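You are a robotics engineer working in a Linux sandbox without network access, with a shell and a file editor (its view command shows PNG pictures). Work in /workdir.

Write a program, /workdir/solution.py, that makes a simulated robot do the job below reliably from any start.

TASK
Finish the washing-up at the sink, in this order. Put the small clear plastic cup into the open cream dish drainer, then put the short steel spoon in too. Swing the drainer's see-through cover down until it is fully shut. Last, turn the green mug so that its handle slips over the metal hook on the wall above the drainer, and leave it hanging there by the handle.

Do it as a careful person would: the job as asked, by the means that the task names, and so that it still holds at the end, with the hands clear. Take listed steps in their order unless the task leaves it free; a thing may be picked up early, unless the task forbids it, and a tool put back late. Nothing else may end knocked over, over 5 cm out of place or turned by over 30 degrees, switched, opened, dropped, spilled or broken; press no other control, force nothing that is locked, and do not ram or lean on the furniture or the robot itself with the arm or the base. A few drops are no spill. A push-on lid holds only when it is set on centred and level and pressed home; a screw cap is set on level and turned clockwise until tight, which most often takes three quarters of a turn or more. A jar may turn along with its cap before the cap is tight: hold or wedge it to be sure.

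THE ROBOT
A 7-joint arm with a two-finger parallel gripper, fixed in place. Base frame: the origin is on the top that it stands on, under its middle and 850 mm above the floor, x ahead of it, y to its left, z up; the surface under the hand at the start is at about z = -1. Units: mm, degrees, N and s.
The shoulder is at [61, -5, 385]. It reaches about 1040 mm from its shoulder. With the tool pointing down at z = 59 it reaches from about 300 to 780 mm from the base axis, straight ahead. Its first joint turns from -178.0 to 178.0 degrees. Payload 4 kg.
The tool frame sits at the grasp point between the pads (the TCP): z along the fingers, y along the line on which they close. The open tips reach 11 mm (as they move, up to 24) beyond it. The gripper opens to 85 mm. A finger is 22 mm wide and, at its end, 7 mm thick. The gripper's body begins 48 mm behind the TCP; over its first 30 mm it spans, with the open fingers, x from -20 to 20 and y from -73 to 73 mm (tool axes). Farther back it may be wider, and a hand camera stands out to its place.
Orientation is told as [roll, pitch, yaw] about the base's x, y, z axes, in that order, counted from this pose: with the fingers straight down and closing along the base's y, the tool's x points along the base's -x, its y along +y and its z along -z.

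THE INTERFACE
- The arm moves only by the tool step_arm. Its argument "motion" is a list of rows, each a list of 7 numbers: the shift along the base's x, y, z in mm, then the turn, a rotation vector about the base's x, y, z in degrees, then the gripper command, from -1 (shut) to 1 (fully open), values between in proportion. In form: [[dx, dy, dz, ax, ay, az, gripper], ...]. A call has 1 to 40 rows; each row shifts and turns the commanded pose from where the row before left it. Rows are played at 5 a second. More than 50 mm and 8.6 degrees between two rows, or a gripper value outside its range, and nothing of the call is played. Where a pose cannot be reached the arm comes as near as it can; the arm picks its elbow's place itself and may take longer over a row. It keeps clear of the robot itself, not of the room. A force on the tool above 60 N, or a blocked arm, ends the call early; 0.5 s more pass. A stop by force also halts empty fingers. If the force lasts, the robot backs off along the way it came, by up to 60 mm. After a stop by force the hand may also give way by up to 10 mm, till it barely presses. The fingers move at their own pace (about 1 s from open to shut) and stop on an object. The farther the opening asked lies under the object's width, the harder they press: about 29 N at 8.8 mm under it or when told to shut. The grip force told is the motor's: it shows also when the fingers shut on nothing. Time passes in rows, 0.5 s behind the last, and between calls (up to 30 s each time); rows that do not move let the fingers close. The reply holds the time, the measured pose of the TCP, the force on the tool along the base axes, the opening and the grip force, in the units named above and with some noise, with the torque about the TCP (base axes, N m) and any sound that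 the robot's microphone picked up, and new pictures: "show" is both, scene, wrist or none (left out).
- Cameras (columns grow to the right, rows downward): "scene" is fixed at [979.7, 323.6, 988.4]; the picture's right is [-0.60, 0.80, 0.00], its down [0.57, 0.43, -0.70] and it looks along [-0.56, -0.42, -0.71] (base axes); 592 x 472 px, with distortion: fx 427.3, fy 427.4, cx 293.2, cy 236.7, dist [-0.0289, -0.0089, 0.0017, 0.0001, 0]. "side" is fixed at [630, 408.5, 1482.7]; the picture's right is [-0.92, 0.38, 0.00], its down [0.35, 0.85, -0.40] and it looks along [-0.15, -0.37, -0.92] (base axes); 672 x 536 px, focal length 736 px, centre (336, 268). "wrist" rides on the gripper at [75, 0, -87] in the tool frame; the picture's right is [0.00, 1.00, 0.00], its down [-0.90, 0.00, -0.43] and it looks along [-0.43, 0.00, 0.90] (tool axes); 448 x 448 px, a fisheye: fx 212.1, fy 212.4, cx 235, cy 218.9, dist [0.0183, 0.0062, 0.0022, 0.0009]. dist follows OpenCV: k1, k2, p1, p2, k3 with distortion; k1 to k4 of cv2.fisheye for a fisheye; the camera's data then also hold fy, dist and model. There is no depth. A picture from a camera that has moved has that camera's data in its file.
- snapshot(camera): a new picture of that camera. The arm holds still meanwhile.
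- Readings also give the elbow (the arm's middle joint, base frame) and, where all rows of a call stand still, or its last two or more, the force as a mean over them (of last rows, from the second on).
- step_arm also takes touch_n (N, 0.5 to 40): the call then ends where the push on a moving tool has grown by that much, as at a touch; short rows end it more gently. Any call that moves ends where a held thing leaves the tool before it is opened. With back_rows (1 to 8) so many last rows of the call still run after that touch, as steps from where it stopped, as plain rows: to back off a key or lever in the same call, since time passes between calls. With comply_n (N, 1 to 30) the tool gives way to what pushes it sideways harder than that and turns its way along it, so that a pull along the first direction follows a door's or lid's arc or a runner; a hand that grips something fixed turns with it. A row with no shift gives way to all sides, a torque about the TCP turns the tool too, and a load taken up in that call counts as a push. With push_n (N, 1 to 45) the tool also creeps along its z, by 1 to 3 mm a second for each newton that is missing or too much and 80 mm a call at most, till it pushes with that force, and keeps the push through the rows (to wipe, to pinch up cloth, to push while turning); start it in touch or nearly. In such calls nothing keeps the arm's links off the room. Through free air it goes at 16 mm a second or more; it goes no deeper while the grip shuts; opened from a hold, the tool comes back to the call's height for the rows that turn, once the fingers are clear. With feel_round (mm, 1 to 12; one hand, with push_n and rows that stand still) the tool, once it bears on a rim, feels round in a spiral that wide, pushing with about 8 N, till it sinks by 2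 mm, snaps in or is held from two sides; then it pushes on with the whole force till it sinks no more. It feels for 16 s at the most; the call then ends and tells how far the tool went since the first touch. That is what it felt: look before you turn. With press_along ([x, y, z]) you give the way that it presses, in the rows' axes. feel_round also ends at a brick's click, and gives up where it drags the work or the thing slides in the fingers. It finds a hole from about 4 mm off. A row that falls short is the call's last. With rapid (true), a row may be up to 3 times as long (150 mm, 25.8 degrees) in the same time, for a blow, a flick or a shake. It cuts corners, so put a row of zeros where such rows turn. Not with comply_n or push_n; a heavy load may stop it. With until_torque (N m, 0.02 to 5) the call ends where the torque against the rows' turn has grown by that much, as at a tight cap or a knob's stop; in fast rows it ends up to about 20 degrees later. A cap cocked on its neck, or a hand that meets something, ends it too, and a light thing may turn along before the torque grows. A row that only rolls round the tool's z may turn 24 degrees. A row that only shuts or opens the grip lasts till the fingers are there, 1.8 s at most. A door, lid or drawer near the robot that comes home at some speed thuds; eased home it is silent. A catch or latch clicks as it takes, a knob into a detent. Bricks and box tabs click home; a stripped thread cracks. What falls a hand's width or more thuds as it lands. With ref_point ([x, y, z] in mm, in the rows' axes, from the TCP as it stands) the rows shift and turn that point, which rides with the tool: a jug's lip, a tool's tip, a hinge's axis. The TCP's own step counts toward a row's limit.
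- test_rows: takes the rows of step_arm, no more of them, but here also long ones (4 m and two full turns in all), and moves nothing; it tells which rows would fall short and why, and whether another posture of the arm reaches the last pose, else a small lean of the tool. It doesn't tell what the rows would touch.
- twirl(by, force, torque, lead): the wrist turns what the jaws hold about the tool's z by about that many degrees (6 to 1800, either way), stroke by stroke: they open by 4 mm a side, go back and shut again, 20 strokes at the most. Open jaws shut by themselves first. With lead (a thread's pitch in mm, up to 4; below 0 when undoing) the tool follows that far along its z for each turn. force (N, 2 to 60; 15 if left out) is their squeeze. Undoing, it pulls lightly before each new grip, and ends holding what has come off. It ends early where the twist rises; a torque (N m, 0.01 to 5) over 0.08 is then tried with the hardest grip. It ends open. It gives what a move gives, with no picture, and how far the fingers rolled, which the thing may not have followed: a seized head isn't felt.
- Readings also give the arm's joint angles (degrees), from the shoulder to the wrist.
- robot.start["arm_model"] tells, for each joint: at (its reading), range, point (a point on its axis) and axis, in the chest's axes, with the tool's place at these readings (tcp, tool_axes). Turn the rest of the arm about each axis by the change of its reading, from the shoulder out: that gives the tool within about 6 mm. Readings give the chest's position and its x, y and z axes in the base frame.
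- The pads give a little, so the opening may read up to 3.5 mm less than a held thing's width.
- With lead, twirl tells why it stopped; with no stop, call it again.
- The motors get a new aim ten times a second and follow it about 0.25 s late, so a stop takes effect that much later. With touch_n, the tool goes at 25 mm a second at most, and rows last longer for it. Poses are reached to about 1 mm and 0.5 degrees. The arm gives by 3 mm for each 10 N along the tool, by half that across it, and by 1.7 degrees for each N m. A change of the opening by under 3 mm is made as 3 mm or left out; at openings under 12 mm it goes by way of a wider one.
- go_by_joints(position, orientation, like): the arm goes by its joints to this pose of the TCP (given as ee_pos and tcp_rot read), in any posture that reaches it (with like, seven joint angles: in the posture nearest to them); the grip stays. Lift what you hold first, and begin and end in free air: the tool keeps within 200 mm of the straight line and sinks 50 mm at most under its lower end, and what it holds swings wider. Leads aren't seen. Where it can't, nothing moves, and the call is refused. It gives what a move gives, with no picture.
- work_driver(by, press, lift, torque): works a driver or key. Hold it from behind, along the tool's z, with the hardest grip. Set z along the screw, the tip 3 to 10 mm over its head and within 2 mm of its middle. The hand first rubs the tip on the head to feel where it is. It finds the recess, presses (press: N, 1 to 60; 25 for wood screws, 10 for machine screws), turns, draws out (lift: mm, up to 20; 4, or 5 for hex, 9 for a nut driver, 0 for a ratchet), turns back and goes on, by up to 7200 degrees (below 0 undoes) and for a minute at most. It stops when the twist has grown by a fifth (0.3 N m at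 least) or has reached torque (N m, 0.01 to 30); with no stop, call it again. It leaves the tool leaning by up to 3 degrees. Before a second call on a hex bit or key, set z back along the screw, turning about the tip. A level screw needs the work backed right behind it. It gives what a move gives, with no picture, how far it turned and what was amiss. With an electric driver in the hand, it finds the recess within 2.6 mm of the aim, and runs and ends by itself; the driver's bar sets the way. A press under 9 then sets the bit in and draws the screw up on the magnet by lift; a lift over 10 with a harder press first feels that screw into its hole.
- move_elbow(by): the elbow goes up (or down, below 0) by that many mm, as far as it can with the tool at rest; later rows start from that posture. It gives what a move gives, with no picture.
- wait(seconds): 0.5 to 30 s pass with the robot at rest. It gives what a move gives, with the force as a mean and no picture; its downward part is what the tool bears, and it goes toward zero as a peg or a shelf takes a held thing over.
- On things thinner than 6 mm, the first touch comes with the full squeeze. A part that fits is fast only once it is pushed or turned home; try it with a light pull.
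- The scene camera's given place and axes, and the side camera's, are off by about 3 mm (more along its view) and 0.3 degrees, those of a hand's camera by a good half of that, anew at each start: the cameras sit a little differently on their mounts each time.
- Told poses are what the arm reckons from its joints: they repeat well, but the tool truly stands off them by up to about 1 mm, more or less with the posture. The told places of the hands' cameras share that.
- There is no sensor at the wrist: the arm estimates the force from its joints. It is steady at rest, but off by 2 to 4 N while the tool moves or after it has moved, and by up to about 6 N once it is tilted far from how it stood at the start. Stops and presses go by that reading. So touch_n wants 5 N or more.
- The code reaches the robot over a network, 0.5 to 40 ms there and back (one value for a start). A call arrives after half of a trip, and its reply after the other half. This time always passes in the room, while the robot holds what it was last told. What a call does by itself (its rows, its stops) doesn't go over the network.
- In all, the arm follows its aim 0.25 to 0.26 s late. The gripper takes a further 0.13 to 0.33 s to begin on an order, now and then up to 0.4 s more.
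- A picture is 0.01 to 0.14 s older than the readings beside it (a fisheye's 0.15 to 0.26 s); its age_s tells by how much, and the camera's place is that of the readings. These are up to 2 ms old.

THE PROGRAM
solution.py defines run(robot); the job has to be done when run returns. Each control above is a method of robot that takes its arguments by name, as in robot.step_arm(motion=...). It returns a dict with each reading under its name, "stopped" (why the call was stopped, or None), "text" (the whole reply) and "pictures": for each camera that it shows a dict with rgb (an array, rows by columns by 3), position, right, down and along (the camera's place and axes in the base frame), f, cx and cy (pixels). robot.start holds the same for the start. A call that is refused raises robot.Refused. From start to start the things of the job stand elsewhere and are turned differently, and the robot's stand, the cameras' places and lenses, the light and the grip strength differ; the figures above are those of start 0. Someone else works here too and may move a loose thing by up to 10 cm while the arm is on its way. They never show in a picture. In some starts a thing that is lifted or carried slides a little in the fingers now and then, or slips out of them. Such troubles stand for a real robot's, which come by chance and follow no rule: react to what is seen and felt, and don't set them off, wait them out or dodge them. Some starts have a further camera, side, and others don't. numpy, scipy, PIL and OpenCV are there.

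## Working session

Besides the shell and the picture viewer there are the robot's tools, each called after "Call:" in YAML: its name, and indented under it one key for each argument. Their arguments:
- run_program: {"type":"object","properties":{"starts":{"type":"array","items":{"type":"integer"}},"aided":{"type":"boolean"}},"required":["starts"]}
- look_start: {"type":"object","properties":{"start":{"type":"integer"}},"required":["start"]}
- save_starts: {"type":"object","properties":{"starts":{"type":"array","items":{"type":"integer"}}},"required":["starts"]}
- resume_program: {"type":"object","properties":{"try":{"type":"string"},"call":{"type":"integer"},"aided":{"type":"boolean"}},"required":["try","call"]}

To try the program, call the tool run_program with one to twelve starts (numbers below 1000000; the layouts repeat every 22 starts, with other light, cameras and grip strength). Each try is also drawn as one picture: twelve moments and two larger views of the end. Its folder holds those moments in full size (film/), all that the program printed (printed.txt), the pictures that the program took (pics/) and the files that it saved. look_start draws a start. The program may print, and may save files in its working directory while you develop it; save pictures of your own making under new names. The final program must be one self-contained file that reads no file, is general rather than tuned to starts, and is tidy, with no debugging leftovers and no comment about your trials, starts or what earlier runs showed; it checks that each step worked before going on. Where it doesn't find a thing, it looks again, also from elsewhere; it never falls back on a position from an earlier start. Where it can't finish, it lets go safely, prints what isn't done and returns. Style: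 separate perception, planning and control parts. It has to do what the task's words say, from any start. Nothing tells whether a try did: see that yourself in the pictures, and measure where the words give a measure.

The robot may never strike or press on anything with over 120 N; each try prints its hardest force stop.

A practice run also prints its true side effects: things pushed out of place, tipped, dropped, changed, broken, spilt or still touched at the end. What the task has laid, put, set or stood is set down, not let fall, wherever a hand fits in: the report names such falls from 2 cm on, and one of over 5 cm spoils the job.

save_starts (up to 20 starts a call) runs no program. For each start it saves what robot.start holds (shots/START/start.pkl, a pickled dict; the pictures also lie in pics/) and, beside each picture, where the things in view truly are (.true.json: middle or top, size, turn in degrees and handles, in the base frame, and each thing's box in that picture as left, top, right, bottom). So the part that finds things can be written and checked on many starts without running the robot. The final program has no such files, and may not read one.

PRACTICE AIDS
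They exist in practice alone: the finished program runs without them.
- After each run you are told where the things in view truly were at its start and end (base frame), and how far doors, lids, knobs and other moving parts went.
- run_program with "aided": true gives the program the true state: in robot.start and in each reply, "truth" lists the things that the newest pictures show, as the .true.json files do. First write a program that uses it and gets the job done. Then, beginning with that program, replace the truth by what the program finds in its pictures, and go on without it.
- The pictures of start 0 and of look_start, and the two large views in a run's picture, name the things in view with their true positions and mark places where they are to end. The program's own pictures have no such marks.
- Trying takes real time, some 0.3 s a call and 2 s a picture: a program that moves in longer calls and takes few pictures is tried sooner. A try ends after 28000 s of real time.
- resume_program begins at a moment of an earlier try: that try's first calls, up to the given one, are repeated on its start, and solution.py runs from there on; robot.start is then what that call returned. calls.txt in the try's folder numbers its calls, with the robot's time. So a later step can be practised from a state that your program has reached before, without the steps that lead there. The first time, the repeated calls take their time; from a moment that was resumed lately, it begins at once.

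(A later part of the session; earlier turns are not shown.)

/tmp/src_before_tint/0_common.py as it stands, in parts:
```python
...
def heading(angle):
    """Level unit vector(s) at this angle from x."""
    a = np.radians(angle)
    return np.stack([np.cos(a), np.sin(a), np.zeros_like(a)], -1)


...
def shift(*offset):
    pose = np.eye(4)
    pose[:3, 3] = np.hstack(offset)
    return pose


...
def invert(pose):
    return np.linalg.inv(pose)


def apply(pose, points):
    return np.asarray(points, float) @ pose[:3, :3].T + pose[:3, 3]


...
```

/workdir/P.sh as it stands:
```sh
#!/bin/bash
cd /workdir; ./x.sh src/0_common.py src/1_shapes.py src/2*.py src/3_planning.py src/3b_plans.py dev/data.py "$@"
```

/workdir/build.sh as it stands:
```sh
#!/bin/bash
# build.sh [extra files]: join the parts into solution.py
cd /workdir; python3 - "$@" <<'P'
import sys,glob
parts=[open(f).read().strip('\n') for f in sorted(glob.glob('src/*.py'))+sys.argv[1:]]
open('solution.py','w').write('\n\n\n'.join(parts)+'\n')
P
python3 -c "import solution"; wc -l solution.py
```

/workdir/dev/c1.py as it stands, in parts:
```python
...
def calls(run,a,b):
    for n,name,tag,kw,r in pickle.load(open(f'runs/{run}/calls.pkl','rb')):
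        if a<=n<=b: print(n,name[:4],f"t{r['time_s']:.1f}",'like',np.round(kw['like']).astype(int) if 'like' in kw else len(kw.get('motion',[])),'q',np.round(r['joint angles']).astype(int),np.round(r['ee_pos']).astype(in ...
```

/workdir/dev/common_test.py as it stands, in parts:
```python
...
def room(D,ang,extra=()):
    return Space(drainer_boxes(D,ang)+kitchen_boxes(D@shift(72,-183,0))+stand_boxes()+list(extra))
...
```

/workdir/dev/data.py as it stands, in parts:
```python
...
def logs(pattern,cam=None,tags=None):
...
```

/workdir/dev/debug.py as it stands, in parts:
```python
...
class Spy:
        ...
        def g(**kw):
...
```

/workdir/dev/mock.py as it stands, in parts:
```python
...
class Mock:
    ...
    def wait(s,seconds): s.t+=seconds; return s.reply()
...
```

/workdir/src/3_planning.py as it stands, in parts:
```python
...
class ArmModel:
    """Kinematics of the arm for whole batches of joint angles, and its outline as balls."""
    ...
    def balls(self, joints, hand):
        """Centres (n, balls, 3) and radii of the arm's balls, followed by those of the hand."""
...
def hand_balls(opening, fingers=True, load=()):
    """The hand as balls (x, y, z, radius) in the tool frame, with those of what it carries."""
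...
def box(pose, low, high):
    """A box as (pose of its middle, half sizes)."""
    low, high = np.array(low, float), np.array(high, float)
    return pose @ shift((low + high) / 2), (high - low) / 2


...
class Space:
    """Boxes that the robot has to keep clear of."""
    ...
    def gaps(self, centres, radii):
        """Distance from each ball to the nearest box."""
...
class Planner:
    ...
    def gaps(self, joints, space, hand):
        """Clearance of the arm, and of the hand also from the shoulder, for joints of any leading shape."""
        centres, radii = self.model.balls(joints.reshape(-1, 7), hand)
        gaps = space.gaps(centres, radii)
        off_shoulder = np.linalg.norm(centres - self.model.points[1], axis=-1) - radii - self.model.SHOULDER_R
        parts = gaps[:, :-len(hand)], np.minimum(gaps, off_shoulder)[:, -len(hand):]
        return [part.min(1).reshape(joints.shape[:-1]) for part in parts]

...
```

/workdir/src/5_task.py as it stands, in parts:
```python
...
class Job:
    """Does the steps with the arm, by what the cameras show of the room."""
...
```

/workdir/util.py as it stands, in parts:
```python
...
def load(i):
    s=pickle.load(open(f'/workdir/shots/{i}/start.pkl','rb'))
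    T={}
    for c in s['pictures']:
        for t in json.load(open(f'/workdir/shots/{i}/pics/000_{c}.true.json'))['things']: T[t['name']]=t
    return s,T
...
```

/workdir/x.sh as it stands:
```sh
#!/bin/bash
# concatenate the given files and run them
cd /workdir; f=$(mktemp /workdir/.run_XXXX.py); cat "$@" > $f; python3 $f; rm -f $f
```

View /workdir/view/a.png

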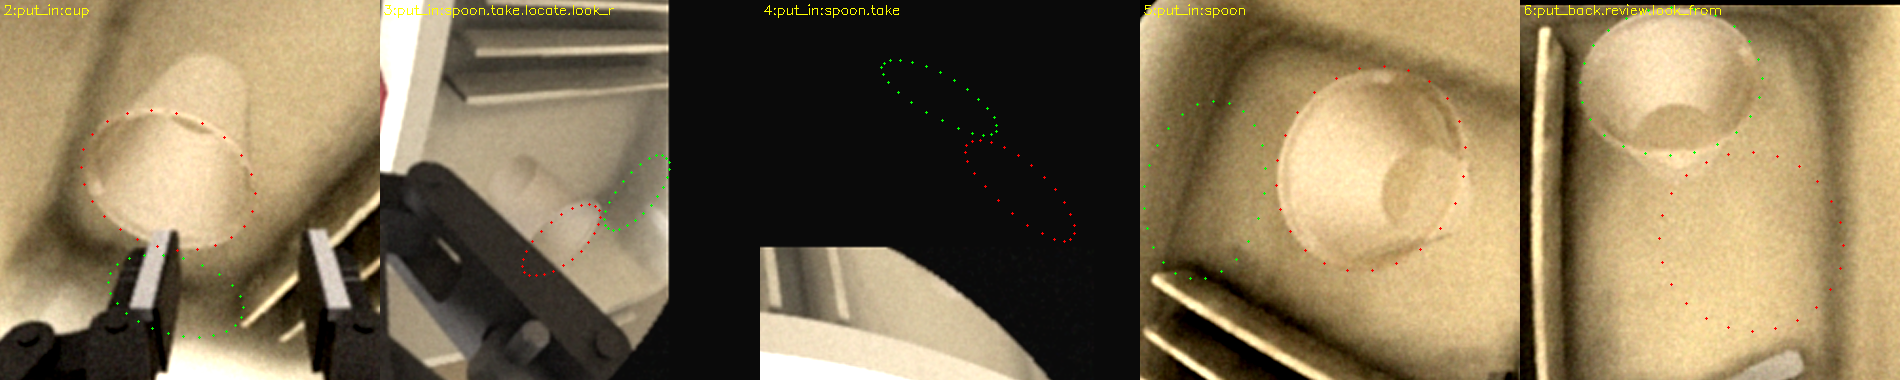

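```bash
cd /workdir && cat > /tmp/a.py <<'E'
for run,a,b in (('023_start57',40,44),('023_start58',40,44),('023_start54',40,44)):
    C=pickle.load(open(f'runs/{run}/calls.pkl','rb')); D=list(logs(run,'wrist'))[5]['drainer']; M=ArmModel(util.load(int(run[-2:])%22)[0])
    prev=None
    for n,name,tag,kw,r in C:
        if a<=n<=b:
            q=np.array(r['joint angles']); s=''
            if name=='go_by_joints':
                c,rad=M.balls(np.linspace(prev,q,30),hand_balls(27)); g=Space([box(D@shift(-103,40,18),(-36,-36,0),(36,36,81))]).gaps(c,rad).min(1); s='gap to cup %.0f'%g.min()
            print(run,n,name,r['time_s'],apply(invert(D),r['ee_pos']),q.round(),s); prev=q
E
./P.sh /tmp/a.py
```

```text
023_start57 40 step_arm 106.4 [-57.4 136.2 141. ] [  65.   38.   20.  115.  -10.   43. -150.] 
023_start57 41 wait 107.4 [-57.5 136.1 140.5] [  65.   39.   20.  115.  -10.   43. -150.] 
023_start57 43 go_by_joints 110.3 [-80.1 136.3 184.4] [  44.   24.  -10.  130.   20.   29. -116.] gap to cup 42
023_start57 44 wait 111.3 [-80.1 136.3 184.3] [  44.   24.  -10.  130.   20.   29. -116.] 
023_start58 40 step_arm 103.9 [-57.4 137.3 142.9] [  65.   38.   19.  116.   -9.   42. -151.] 
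023_start58 41 wait 104.9 [-57.6 137.1 142.5] [  65.   38.   19.  116.   -9.   42. -151.] 
023_start58 43 go_by_joints 107.8 [-79.6 136.5 184.6] [  43.   23.  -11.  130.   20.   29. -116.] gap to cup 44
023_start58 44 wait 108.8 [-79.9 136.3 184.2] [  43.   24.  -11.  130.   20.   29. -116.] 
023_start54 40 step_arm 99.9 [-80.4 125.4  46.6] [ 43.  50.   1. 121.  16.  23.  12.] 
023_start54 41 step_arm 101.0 [-80.5 125.5  46.7] [ 44.  50.   1. 120.  16.  24.  11.] 
023_start54 42 step_arm 103.1 [-57.7 136.  144.5] [ 42.  37.  -4. 116.  13.  42.  14.] 
023_start54 43 wait 104.1 [-58.1 136.3 143.9] [ 42.  37.  -4. 116.  13.  42.  14.] 
```

```bash
cd /workdir && cat dev/inject.py; grep -h "left the tool" runs/01[5-9]*/debug.txt runs/02*/debug.txt | cut -c1-110; grep -l "left the tool" runs/*/debug.txt runs/*/printed.txt | cut -d/ -f2 | sort -u | tr '\n' ' '
```

```text
class Inject:
    """lets the cup and the spoon fall once, at a random point of their way"""
    def __init__(s,robot):
        s._r=robot; s.start=robot.start; s.Refused=robot.Refused; s.done=set()
        s.rng=np.random.default_rng(int(robot.start['pictures']['scene']['rgb'].sum()))
    def __getattr__(s,n): return getattr(s._r,n)
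    def step_arm(s,motion,**k):
        L=JOB.load
        if L and L.lifted is not None and L.thing.name in ('cup','spoon') and L.thing.name not in s.done and len(motion)>8:
            s.done.add(L.thing.name); n=int(s.rng.integers(1,len(motion)))
            r=s._r.step_arm(motion=motion[:n])
            if r['stopped']: return r
            print('INJECT',L.thing.name,'at',apply(invert(JOB.room.drainer),r['ee_pos']))
            s._r.step_arm(motion=[[0]*6+[-0.4]]); s._r.wait(seconds=0.5); r=dict(s._r.step_arm(motion=[[0]*6+[-1]])); r['stopped']='stopped: injected'
            return r
        return s._r.step_arm(motion=motion,**k)
WRAP=Inject
# 47 t118 step put_in:cup D [-75.2  76.3 228.7] F [-0.6, 2.2, -1.3] w 0.0 ['heard: thud', 'stopped in row 19: 
# 37 t88 step put_in:spoon.lift D [ 91.3 319.5 119.2] F [-1.8, -1.3, -0.6] w 0.0 ['stopped in row 6: the held 
# 95 t221 go_b hang_mug.present_mug D [285.8 123.1 174.5] F [0.4, 1.4, -4.6] w 0.0 ['heard: thud', 'stopped: t
# 38 t88 step put_in:spoon.lift D [ 94.3 322.6 133. ] F [1.6, 2.0, -1.7] w 0.0 ['stopped in row 7: the held th
# 109 t243 step hang_mug.lift D [272.4  73.5 134.5] F [1.1, 1.5, -2.3] w 0.0 ['stopped in row 6: the held thin
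# 19 t43 step put_in:cup D [-60.1  70.7 229.3] F [1.3, 2.0, -0.7] w 0.0 ['stopped in row 17: the held thing le
# 15 t50 step put_in:cup D [-67.8  62.6 228.5] F [1.0, 2.4, 0.8] w 0.0 ['heard: thud', 'stopped in row 17: the
# 18 t49 step put_in:cup D [-68.8  63.2 228.8] F [0.3, -0.1, -0.2] w 0.0 ['stopped in row 19: the held thing l
005_start1 012_start0 013_start0 013_start6 015_start0 017_start15 017_start8 017_start9 018_start30 019_start42 019_start43 019_start47 020_start47 023_start52 023_start63 
```

```bash
cd /workdir && cat > dev/inject2.py <<'E'
class Inject:
    """skips cup and spoon; lets the mug fall once, tilted, during its lift"""
    def __init__(s,robot):
        s._r=robot; s.start=robot.start; s.Refused=robot.Refused; s.done=False
        s.rng=np.random.default_rng(int(robot.start['pictures']['scene']['rgb'].sum()))
    def __getattr__(s,n): return getattr(s._r,n)
    def step_arm(s,motion,**k):
        L=JOB.load
        if L and L.lifted is None and not s.done and len(motion)>4:
            s.done=True; h=s.rng.uniform(60,105); n=int(np.searchsorted(np.cumsum([m[2] for m in motion]),h))+1
            r=s._r.step_arm(motion=motion[:n])
            if r['stopped']: return r
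            t=heading(s.rng.uniform(0,360))*s.rng.uniform(2,6)
            r=s._r.step_arm(motion=[[0,0,0,*map(float,t),-1]]*4)
            print('INJECT at',apply(invert(JOB.room.drainer),r['ee_pos']),'tilt %.0f'%(4*np.linalg.norm(t)))
            s._r.step_arm(motion=[[0]*6+[-0.5]]); s._r.wait(seconds=0.5); s._r.step_arm(motion=[[0,0,15,0,0,0,-0.5]]*2); r=dict(s._r.step_arm(motion=[[0]*6+[-1]])); r['stopped']='stopped: injected'
            return r
        return s._r.step_arm(motion=motion,**k)
WRAP=Inject
Job.stow=lambda s,n:None
Job.put_back=lambda s:None
E
./build.sh dev/debug.py dev/inject2.py
```

```text
1820 solution.py
```

Call:
run_program:
  starts: [0,1,3,4,7,8,11,15,16,21]

```text
start 0: the program ran to its end; ended at 334 s after 161 calls; force stops 0; side effects: none; picture: runs/024_start0/film.png
truly, at the start (base frame, mm): clear plastic cup middle [729.0, 51.0, 44.0], turned -93.0 degrees; dish drainer top [388.0, -88.0, 18.0], turned -90.0 degrees; short steel spoon middle [570.0, 143.0, 7.0], turned 0.0 degrees; drainer cover middle [478.0, -163.0, 421.0], turned to 112.0 degrees (shut 0.0, open 112.0); enamel mug middle [743.0, -105.0, 42.0], turned 95.0 degrees; drainer wall hook top [550.0, -318.0, 486.0], turned -180.0 degrees
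truly, at the end (base frame, mm): clear plastic cup middle [729.0, 51.0, 44.0], turned -93.0 degrees; dish drainer top [388.0, -88.0, 18.0], turned -90.0 degrees; short steel spoon middle [570.0, 143.0, 7.0], turned 0.0 degrees; drainer cover middle [478.0, -39.0, 221.0], turned to -0.0 degrees (shut 0.0, open 112.0); enamel mug middle [904.0, -1.0, -121.0], turned -66.0 degrees; drainer wall hook top [550.0, -318.0, 486.0], turned -180.0 degrees; covered dish drainer middle [478.0, -138.0, 140.0], turned -90.0 degrees
truly, parts that move: drainer cover turns from 0 (shut) to 112 (open) degrees: 112 at the start, -0 to 112 on the way, -0 at the end; kitchen tap lever turns from 0 (shut) to 80 (open) degrees: 0 at the start, 0 to 0 on the way, 0 at the end
INJECT at [276.3  25.9 171.3] tilt 24
Mishap: the mug slipped out of the fingers
Mishap: the mug was not found
Mishap: the mug was not found
Stopped, as the mug was not found. Not done: hanging up the mug.
end t 333.7 drainer [ 479.2 -166.6    0. ] -0.4

start 1: the program ran to its end; ended at 334 s after 160 calls; force stops 0; side effects: none; picture: runs/024_start1/film.png
truly, at the start (base frame, mm): clear plastic cup middle [524.0, 459.0, 44.0], turned 65.0 degrees; dish drainer top [337.0, 141.0, 18.0], turned -45.0 degrees; short steel spoon middle [302.0, 434.0, 7.0], turned 45.0 degrees; drainer cover middle [453.0, 152.0, 421.0], turned to 112.0 degrees (shut 0.0, open 112.0); enamel mug middle [598.0, 364.0, 42.0], turned -45.0 degrees; drainer wall hook top [614.0, 93.0, 486.0], turned -135.0 degrees
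truly, at the end (base frame, mm): clear plastic cup middle [524.0, 459.0, 44.0], turned 65.0 degrees; dish drainer top [335.0, 143.0, 18.0], turned -45.0 degrees; short steel spoon middle [302.0, 434.0, 7.0], turned 45.0 degrees; drainer cover middle [364.0, 242.0, 221.0], turned to -0.0 degrees (shut 0.0, open 112.0); enamel mug middle [791.0, 524.0, -130.0], turned -26.0 degrees; drainer wall hook top [614.0, 93.0, 486.0], turned -135.0 degrees; covered dish drainer middle [434.0, 171.0, 140.0], turned -45.0 degrees
truly, parts that move: drainer cover turns from 0 (shut) to 112 (open) degrees: 112 at the start, -0 to 112 on the way, -0 at the end; kitchen tap lever turns from 0 (shut) to 80 (open) degrees: 0 at the start, 0 to 0 on the way, 0 at the end
INJECT at [290.4  75.  154.5] tilt 23
Mishap: the mug slipped out of the fingers
Mishap: the mug was not found
Mishap: the mug was not found
Stopped, as the mug was not found. Not done: hanging up the mug.
end t 333.7 drainer [455.8 150.    0. ] 44.4

start 3: the program ran to its end; ended at 212 s after 103 calls; force stops 0; side effects: none; picture: runs/024_start3/film.png
truly, at the start (base frame, mm): clear plastic cup middle [684.0, 61.0, 44.0], turned 20.0 degrees; dish drainer top [388.0, -138.0, 18.0], turned -90.0 degrees; short steel spoon middle [570.0, 93.0, 7.0], turned 0.0 degrees; drainer cover middle [478.0, -213.0, 421.0], turned to 112.0 degrees (shut 0.0, open 112.0); enamel mug middle [762.0, -197.0, 42.0], turned -87.0 degrees; drainer wall hook top [550.0, -368.0, 486.0], turned -180.0 degrees
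truly, at the end (base frame, mm): clear plastic cup middle [684.0, 61.0, 44.0], turned 20.0 degrees; dish drainer top [384.0, -139.0, 18.0], turned -90.0 degrees; short steel spoon middle [570.0, 93.0, 7.0], turned 0.0 degrees; drainer cover middle [474.0, -89.0, 221.0], turned to -0.0 degrees (shut 0.0, open 112.0); enamel mug middle [546.0, -353.0, 442.0], turned -47.0 degrees; drainer wall hook top [550.0, -368.0, 486.0], turned -180.0 degrees
truly, parts that move: drainer cover turns from 0 (shut) to 112 (open) degrees: 112 at the start, -0 to 112 on the way, -0 at the end; kitchen tap lever turns from 0 (shut) to 80 (open) degrees: 0 at the start, 0 to 0 on the way, 0 at the end
INJECT at [281.6  51.2 135.7] tilt 22
Mishap: the mug slipped out of the fingers
Done: cup and spoon are in the drainer, its cover is shut and the mug hangs on the hook.
end t 211.5 drainer [ 478.5 -219.9    0. ] -0.1

start 4: the program ran to its end; ended at 350 s after 155 calls; force stops 0; side effects: none; picture: runs/024_start4/film.png
truly, at the start (base frame, mm): clear plastic cup middle [409.0, 534.0, 44.0], turned -162.0 degrees; dish drainer top [337.0, 141.0, 18.0], turned -45.0 degrees; short steel spoon middle [302.0, 434.0, 7.0], turned 45.0 degrees; drainer cover middle [453.0, 152.0, 421.0], turned to 112.0 degrees (shut 0.0, open 112.0); enamel mug middle [563.0, 411.0, 42.0], turned -58.0 degrees; drainer wall hook top [614.0, 93.0, 486.0], turned -135.0 degrees; covered dish drainer middle [436.0, 170.0, 140.0], turned -45.0 degrees
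truly, at the end (base frame, mm): clear plastic cup middle [409.0, 534.0, 44.0], turned -162.0 degrees; dish drainer top [334.0, 144.0, 18.0], turned -45.0 degrees; short steel spoon middle [302.0, 434.0, 7.0], turned 45.0 degrees; drainer cover middle [363.0, 242.0, 221.0], turned to -0.0 degrees (shut 0.0, open 112.0); enamel mug middle [744.0, 468.0, -130.0], turned -97.0 degrees; drainer wall hook top [614.0, 93.0, 486.0], turned -135.0 degrees; covered dish drainer middle [433.0, 172.0, 140.0], turned -45.0 degrees
truly, parts that move: drainer cover turns from 0 (shut) to 112 (open) degrees: 112 at the start, -0 to 112 on the way, -0 at the end; kitchen tap lever turns from 0 (shut) to 80 (open) degrees: 0 at the start, 0 to 0 on the way, 0 at the end
INJECT at [286.7 128.1 154.3] tilt 18
Mishap: the mug slipped out of the fingers
Mishap: the mug was not found
Mishap: the mug was not found
Stopped, as the mug was not found. Not done: hanging up the mug.
end t 350.1 drainer [454.8 151.    0. ] 44.5

start 7: the program ran to its end; ended at 347 s after 161 calls; force stops 0; side effects: none; picture: runs/024_start7/film.png
truly, at the start (base frame, mm): clear plastic cup middle [453.0, 490.0, 44.0], turned 60.0 degrees; dish drainer top [407.0, 141.0, 18.0], turned -45.0 degrees; short steel spoon middle [373.0, 434.0, 7.0], turned 45.0 degrees; drainer cover middle [524.0, 152.0, 421.0], turned to 112.0 degrees (shut 0.0, open 112.0); enamel mug middle [647.0, 406.0, 42.0], turned -119.0 degrees; drainer wall hook top [684.0, 93.0, 486.0], turned -135.0 degrees
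truly, at the end (base frame, mm): clear plastic cup middle [453.0, 490.0, 44.0], turned 60.0 degrees; dish drainer top [406.0, 143.0, 18.0], turned -45.0 degrees; short steel spoon middle [373.0, 434.0, 7.0], turned 45.0 degrees; drainer cover middle [436.0, 242.0, 221.0], turned to -0.0 degrees (shut 0.0, open 112.0); enamel mug middle [790.0, 689.0, -121.0], turned 125.0 degrees; drainer wall hook top [684.0, 93.0, 486.0], turned -135.0 degrees; covered dish drainer middle [506.0, 171.0, 140.0], turned -45.0 degrees
truly, parts that move: drainer cover turns from 0 (shut) to 112 (open) degrees: 112 at the start, -0 to 112 on the way, -0 at the end; kitchen tap lever turns from 0 (shut) to 80 (open) degrees: 0 at the start, 0 to 0 on the way, 0 at the end
INJECT at [301.9 132.  154.5] tilt 12
Mishap: the mug slipped out of the fingers
Mishap: the mug was not found
Mishap: the mug was not found
Stopped, as the mug was not found. Not done: hanging up the mug.
end t 347.2 drainer [524.9 150.7   0. ] 44.6

start 8: the program ran to its end; ended at 341 s after 163 calls; force stops 0; side effects: none; picture: runs/024_start8/film.png
truly, at the start (base frame, mm): clear plastic cup middle [370.0, 489.0, 44.0], turned 99.0 degrees; dish drainer top [337.0, 141.0, 18.0], turned -45.0 degrees; short steel spoon middle [302.0, 434.0, 7.0], turned 45.0 degrees; drainer cover middle [453.0, 152.0, 421.0], turned to 112.0 degrees (shut 0.0, open 112.0); enamel mug middle [608.0, 378.0, 42.0], turned -21.0 degrees; drainer wall hook top [614.0, 93.0, 486.0], turned -135.0 degrees; covered dish drainer middle [436.0, 170.0, 140.0], turned -45.0 degrees
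truly, at the end (base frame, mm): clear plastic cup middle [370.0, 489.0, 44.0], turned 99.0 degrees; dish drainer top [335.0, 143.0, 18.0], turned -45.0 degrees; short steel spoon middle [302.0, 434.0, 7.0], turned 45.0 degrees; drainer cover middle [364.0, 241.0, 221.0], turned to -0.0 degrees (shut 0.0, open 112.0); enamel mug middle [869.0, 629.0, -130.0], turned -26.0 degrees; drainer wall hook top [614.0, 93.0, 486.0], turned -135.0 degrees; covered dish drainer middle [434.0, 171.0, 140.0], turned -45.0 degrees
truly, parts that move: drainer cover turns from 0 (shut) to 112 (open) degrees: 112 at the start, -0 to 112 on the way, -0 at the end; kitchen tap lever turns from 0 (shut) to 80 (open) degrees: 0 at the start, 0 to 0 on the way, 0 at the end
Mishap: the mug slipped out of the fingers
Mishap: the mug was not found
Mishap: the mug was not found
Stopped, as the mug was not found. Not done: hanging up the mug.
end t 340.6 drainer [457.8 149.3   0. ] 44.7

start 11: the program ran to its end; ended at 362 s after 159 calls; force stops 0; side effects: none; picture: runs/024_start11/film.png
truly, at the start (base frame, mm): clear plastic cup middle [387.0, 609.0, 44.0], turned 46.0 degrees; dish drainer top [337.0, 212.0, 18.0], turned -45.0 degrees; short steel spoon middle [302.0, 504.0, 7.0], turned 45.0 degrees; drainer cover middle [453.0, 223.0, 421.0], turned to 112.0 degrees (shut 0.0, open 112.0); enamel mug middle [558.0, 499.0, 42.0], turned 126.0 degrees; drainer wall hook top [614.0, 164.0, 486.0], turned -135.0 degrees
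truly, at the end (base frame, mm): clear plastic cup middle [387.0, 609.0, 44.0], turned 46.0 degrees; dish drainer top [335.0, 214.0, 18.0], turned -45.0 degrees; short steel spoon middle [302.0, 504.0, 7.0], turned 45.0 degrees; drainer cover middle [364.0, 312.0, 221.0], turned to -0.0 degrees (shut 0.0, open 112.0); enamel mug middle [612.0, 705.0, -127.0], turned 139.0 degrees; drainer wall hook top [614.0, 164.0, 486.0], turned -135.0 degrees; covered dish drainer middle [434.0, 242.0, 140.0], turned -45.0 degrees
truly, parts that move: drainer cover turns from 0 (shut) to 112 (open) degrees: 112 at the start, -0 to 112 on the way, -0 at the end; kitchen tap lever turns from 0 (shut) to 80 (open) degrees: 0 at the start, 0 to 0 on the way, 0 at the end
INJECT at [283.1  95.1 172.5] tilt 19
Mishap: the mug slipped out of the fingers
Mishap: the mug was not found
Mishap: the mug was not found
Stopped, as the mug was not found. Not done: hanging up the mug.
end t 362.2 drainer [456.4 221.    0. ] 44.1

start 15: the program ran to its end; ended at 347 s after 171 calls; force stops 0; side effects: none; picture: runs/024_start15/film.png
truly, at the start (base frame, mm): clear plastic cup middle [455.0, 474.0, 44.0], turned -66.0 degrees; dish drainer top [372.0, 106.0, 18.0], turned -45.0 degrees; short steel spoon middle [337.0, 398.0, 7.0], turned 45.0 degrees; drainer cover middle [488.0, 117.0, 421.0], turned to 112.0 degrees (shut 0.0, open 112.0); enamel mug middle [643.0, 362.0, 42.0], turned 140.0 degrees; drainer wall hook top [649.0, 58.0, 486.0], turned -135.0 degrees; covered dish drainer middle [471.0, 134.0, 140.0], turned -45.0 degrees
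truly, at the end (base frame, mm): clear plastic cup middle [455.0, 474.0, 44.0], turned -66.0 degrees; dish drainer top [373.0, 105.0, 18.0], turned -45.0 degrees; short steel spoon middle [337.0, 398.0, 7.0], turned 45.0 degrees; drainer cover middle [402.0, 204.0, 221.0], turned to -0.0 degrees (shut 0.0, open 112.0); enamel mug middle [736.0, 624.0, -130.0], turned 36.0 degrees; drainer wall hook top [649.0, 58.0, 486.0], turned -135.0 degrees; covered dish drainer middle [472.0, 134.0, 140.0], turned -45.0 degrees
truly, parts that move: drainer cover turns from 0 (shut) to 112 (open) degrees: 112 at the start, -0 to 112 on the way, -0 at the end; kitchen tap lever turns from 0 (shut) to 80 (open) degrees: 0 at the start, 0 to 0 on the way, 0 at the end
INJECT at [281.2  31.  172.5] tilt 9
Mishap: the mug slipped out of the fingers
Mishap: the mug was not found
Mishap: the mug was not found
Stopped, as the mug was not found. Not done: hanging up the mug.
end t 346.8 drainer [492.8 112.5   0. ] 44.5

start 16: the program ran to its end; ended at 331 s after 160 calls; force stops 0; side effects: none; picture: runs/024_start16/film.png
truly, at the start (base frame, mm): clear plastic cup middle [500.0, 462.0, 44.0], turned -75.0 degrees; dish drainer top [337.0, 141.0, 18.0], turned -45.0 degrees; short steel spoon middle [302.0, 434.0, 7.0], turned 45.0 degrees; drainer cover middle [453.0, 152.0, 421.0], turned to 112.0 degrees (shut 0.0, open 112.0); enamel mug middle [616.0, 392.0, 42.0], turned 130.0 degrees; drainer wall hook top [614.0, 93.0, 486.0], turned -135.0 degrees
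truly, at the end (base frame, mm): clear plastic cup middle [500.0, 462.0, 44.0], turned -75.0 degrees; dish drainer top [335.0, 144.0, 18.0], turned -45.0 degrees; short steel spoon middle [302.0, 434.0, 7.0], turned 45.0 degrees; drainer cover middle [364.0, 242.0, 221.0], turned to -0.0 degrees (shut 0.0, open 112.0); enamel mug middle [839.0, 642.0, -130.0], turned 118.0 degrees; drainer wall hook top [614.0, 93.0, 486.0], turned -135.0 degrees; covered dish drainer middle [434.0, 172.0, 140.0], turned -45.0 degrees
truly, parts that move: drainer cover turns from 0 (shut) to 112 (open) degrees: 112 at the start, -0 to 112 on the way, -0 at the end; kitchen tap lever turns from 0 (shut) to 80 (open) degrees: 0 at the start, 0 to 0 on the way, 0 at the end
INJECT at [281.   25.1 171.9] tilt 17
Mishap: the mug slipped out of the fingers
Mishap: the mug was not found
Mishap: the mug was not found
Stopped, as the mug was not found. Not done: hanging up the mug.
end t 330.6 drainer [457.5 150.2   0. ] 43.9

start 21: the program ran to its end; ended at 352 s after 165 calls; force stops 0; side effects: none; picture: runs/024_start21/film.png
truly, at the start (base frame, mm): clear plastic cup middle [513.0, 528.0, 44.0], turned 36.0 degrees; dish drainer top [372.0, 177.0, 18.0], turned -45.0 degrees; short steel spoon middle [337.0, 469.0, 7.0], turned 45.0 degrees; drainer cover middle [488.0, 188.0, 421.0], turned to 112.0 degrees (shut 0.0, open 112.0); enamel mug middle [668.0, 405.0, 42.0], turned -59.0 degrees; drainer wall hook top [649.0, 129.0, 486.0], turned -135.0 degrees
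truly, at the end (base frame, mm): clear plastic cup middle [513.0, 528.0, 44.0], turned 36.0 degrees; dish drainer top [371.0, 179.0, 18.0], turned -45.0 degrees; short steel spoon middle [337.0, 469.0, 7.0], turned 45.0 degrees; drainer cover middle [400.0, 277.0, 221.0], turned to -0.0 degrees (shut 0.0, open 112.0); enamel mug middle [777.0, 738.0, -127.0], turned -175.0 degrees; drainer wall hook top [649.0, 129.0, 486.0], turned -135.0 degrees; covered dish drainer middle [470.0, 207.0, 140.0], turned -45.0 degrees
truly, parts that move: drainer cover turns from 0 (shut) to 112 (open) degrees: 112 at the start, -0 to 112 on the way, -0 at the end; kitchen tap lever turns from 0 (shut) to 80 (open) degrees: 0 at the start, 0 to 0 on the way, 0 at the end
INJECT at [285.2  60.6 173.1] tilt 16
Mishap: the mug slipped out of the fingers
Mishap: the mug was not found
Mishap: the mug was not found
Stopped, as the mug was not found. Not done: hanging up the mug.
end t 351.8 drainer [490.8 186.3   0. ] 44.5
```

```bash
cd /workdir && for r in 024_start8 019_start43 019_start42 017_start8 017_start9; do echo == $r; grep -B4 -A4 "left the tool" runs/$r/debug.txt | grep -v "drainer \[\|choose n" | cut -c1-175; done; python3 - <<'E'
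import pickle,numpy as np
np.set_printoptions(precision=1,suppress=True,linewidth=200)
for run in ('024_start8','019_start43'):
  for n,name,tag,kw,r in pickle.load(open(f'/workdir/runs/{run}/calls.pkl','rb')):
    if 'left the tool' in str(r['stopped']): print(n,np.array(kw['motion'])[:,:3].tolist().__repr__()[:0],np.array(kw['motion'])[:,:3].round().astype(int).tolist(),r['stopped'][:40],r['time_s'],last)
    last=r['time_s']
E
```

```text
== 024_start8
     choose_with_sequel n5 score 554 pen 6 q [  36   66  -20   45 -150  -70   92] grip [ 8.2 36.1 71.9] [ 0.2 -0.  -1. ]  (3.4s)
# 42 t96 pic 6 hang_mug.take w34.9
     track_thing upright 0.83 [265.6  67.7   3. ] yaw -66 (0.1s)
# 44 t99 step hang_mug.take D [302.1  74.3  74.7] F [-1.6, 1.9, 0.3] w 34.9 free
# 46 t102 step hang_mug.lift D [289.7  74.7 155. ] F [0.7, 2.5, -0.6] w 0.0 ['heard: thud', 'stopped in row 6: the held thing left the tool; the commanded pose is now the me']
Mishap: the mug slipped out of the fingers
# 53 t116 pic 7 hang_mug.look_at_hook.look_from w20.0
     mug_hangs False (0.0s)
# 57 t124 pic 8 hang_mug.measure_hook.look_at_hook.look_from w20.0
== 019_start43
# 90 t212 pic 12 hang_mug.take w34.8
     track_thing upright 0.74 [283.9  50.9   3. ] yaw -105 (0.1s)
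# 92 t216 step hang_mug.take D [283.3  88.   74.5] F [1.1, -0.2, 1.6] w 34.8 free
# 95 t221 go_b hang_mug.present_mug D [285.8 123.1 174.5] F [0.4, 1.4, -4.6] w 0.0 ['heard: thud', 'stopped: the held thing left the tool; the commanded pose is now the measur
Mishap: the mug slipped out of the fingers
# 102 t235 pic 13 hang_mug.look_at_hook.look_from w20.0
     mug_hangs False (0.0s)
# 106 t245 pic 14 hang_mug.measure_hook.look_at_hook.look_from w20.0
== 019_start42
# 32 t79 pic 4 put_in:spoon.take w26.7
     track_thing upright 0.57 [ 91.6 311.2   3. ] yaw 90 (0.0s)
# 34 t83 step put_in:spoon.take D [ 92.  319.3  35.9] F [-0.1, -0.6, -0.2] w 26.7 free
# 35 t84 step put_in:spoon.take D [ 91.7 319.3  29.2] F [-1.0, -1.8, 0.8] w 26.7 touched
# 37 t88 step put_in:spoon.lift D [ 91.3 319.5 119.2] F [-1.8, -1.3, -0.6] w 0.0 ['stopped in row 6: the held thing left the tool; the commanded pose is now the me']
Mishap: the spoon slipped out of the fingers
# 43 t94 pic 5 put_in:spoon.take.locate.look_round.look_from w20.0
     find_thing mug None (0.0s)
     find_thing spoon None (1.8s)
== 017_start8
== 017_start9
46  [[0, 0, 6], [0, 0, 6], [-9, -8, 13], [0, 0, 18], [0, 0, 18], [0, 0, 18], [0, 0, 18], [0, 0, 18], [0, 0, 18], [0, 0, 18], [0, 0, 9], [0, 0, 9]] stopped in row 6: the held thing left th 102.3 100.5grep: runs/017_start8/debug.txt: No such file or directory
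grep: runs/017_start9/debug.txt: No such file or directory
Traceback (most recent call last):
  File "<stdin>", line 5, in <module>
KeyError: 'motion'
```

View /workdir/runs/024_start8/film.png

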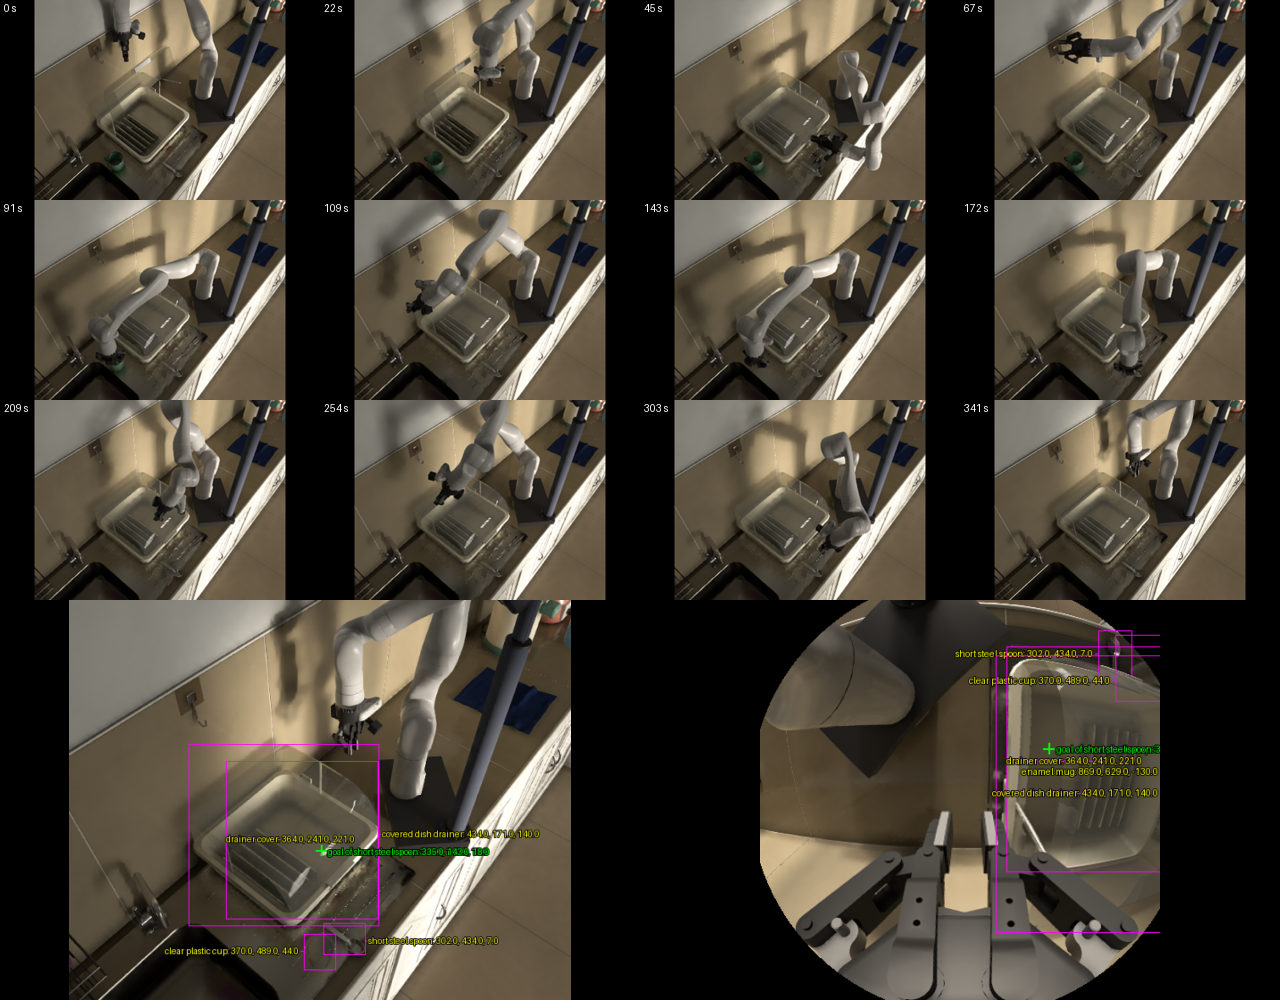

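```bash
cd /workdir && ./build.sh && wc -l solution.py && cat src/0_common.py src/1_shapes.py
```

```text
1725 solution.py
1725 solution.py
"""Washing-up at the sink: cup and spoon into the drainer, cover shut, mug onto its hook.

Lengths are in mm, angles in degrees, forces in N. Poses are 4x4 matrices in the base frame.
The drainer's own frame lies on the counter under the middle of the cover's hinge:
x along the hinge (towards the ribs), y out of the drainer's front, z up.
"""
import contextlib
import itertools
from dataclasses import dataclass, replace

import cv2
import numpy as np
from scipy.spatial.transform import Rotation

# ======================================================================================
# Geometry
# ======================================================================================

X, Y, Z = np.eye(3)


class Trouble(Exception):
    """A step did not work out."""


class Impasse(Trouble):
    """A step found no way to go on."""


def unit(v):
    v = np.asarray(v, float)
    return v / np.linalg.norm(v, axis=-1, keepdims=True)


def heading(angle):
    """Level unit vector(s) at this angle from x."""
    a = np.radians(angle)
    return np.stack([np.cos(a), np.sin(a), np.zeros_like(a)], -1)


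def bearing(v):
    return np.degrees(np.arctan2(v[1], v[0]))


def wrap(angle):
    return (angle + 180) % 360 - 180


def shift(*offset):
    pose = np.eye(4)
    pose[:3, 3] = np.hstack(offset)
    return pose


def raised(pose, height):
    return shift(0, 0, height) @ pose


def backed(pose, length):
    return pose @ shift(0, 0, -length)


def turn(axis, angle, about=(0, 0, 0)):
    pose = np.eye(4)
    pose[:3, :3] = Rotation.from_rotvec(unit(axis) * angle, degrees=True).as_matrix()
    pose[:3, 3] = about - pose[:3, :3] @ about
    return pose


def frame(origin, z, x):
    """The pose at origin with this z axis and its x axis as near to x as can be."""
    z = unit(z)
    x = unit(x - z * np.dot(x, z))
    pose = shift(origin)
    pose[:3, :3] = np.column_stack([x, np.cross(z, x), z])
    return pose


def standing(x, y, z, yaw):
    return shift(x, y, z) @ turn(Z, yaw)


def invert(pose):
    return np.linalg.inv(pose)


def apply(pose, points):
    return np.asarray(points, float) @ pose[:3, :3].T + pose[:3, 3]


def difference(a, b):
    """Shift and rotation vector that take pose a to pose b."""
    return b[:3, 3] - a[:3, 3], Rotation.from_matrix(b[:3, :3] @ a[:3, :3].T).as_rotvec(degrees=True)


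def distance(a, b):
    """How far two poses are apart, in mm and in degrees."""
    move, spin = difference(a, b)
    return np.linalg.norm(move), np.linalg.norm(spin)


def subdivide(poses, step, angle):
    """The poses after the first, with so many more between them that no gap exceeds step or angle."""
    result = []
    for a, b in zip(poses, poses[1:]):
        move, spin = difference(a, b)
        count = max(1, int(np.ceil(max(np.linalg.norm(move) / step, np.linalg.norm(spin) / angle))))
        for part in np.arange(1, count + 1) / count:
            pose = shift(a[:3, 3] + part * move)
            pose[:3, :3] = Rotation.from_rotvec(part * spin, degrees=True).as_matrix() @ a[:3, :3]
            result.append(pose)
    return result


# ======================================================================================
# Shapes of the things and of the hand
# ======================================================================================

COUNTER_Z = 3.0
TUB_RIM_Z, TUB_FLOOR_Z = 127.0, 18.0
TUB_RIM = (198.0, -163.0, 223.0, 52.0)          # half width, back, front, corner radius
TUB_RIM_WIDTH = 14.5
RIBS_X, RIBS_Y, RIBS_Z = 0.5 + 33.7 * np.arange(5), (-90.0, 145.0), 51.0
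HINGE = np.array([0.0, 0.0, 279.0])
COVER_OPEN = 112.0
COVER_PROFILE = [(0, 279), (120, 274), (175, 246), (208, 195), (212, 130)]      # (y, z) when shut
TAB = np.array([0.0, 222.0, 133.0])             # middle of the cover's white tab when shut
TAB_SIZE = (100.0, 24.0, 5.0)

CUP_HEIGHT, CUP_TOP_R, CUP_FOOT_R = 81.0, 36.7, 24.5
MUG_HEIGHT, MUG_R, MUG_BODY_R = 78.0, 39.0, 37.0
MUG_HANDLE = [(40, 0, 66.5), (54, 0, 66), (63.5, 0, 60), (66.5, 0, 50), (65.5, 0, 30), (57.5, 0, 20), (40, 0, 13.5)]
HOOK_WIRE = [(0, 10.5, 553), (0, 10.5, 497), (0, 22, 485), (0, 33, 486), (0, 41.5, 495), (0, 42.5, 512)]
WALL_BEHIND_HINGE = 175.0

FINGER_REACH = 24.0                             # the shut fingers' tips beyond the TCP
FULL_OPENING = 85.0
CAMERA_IN_TOOL = frame((75, 0, -87), (-0.43, 0, 0.903), X)


def cover_pose(angle):
    """The motion, in the drainer's frame, that opens the shut cover by this angle."""
    return turn(X, angle, HINGE)
```

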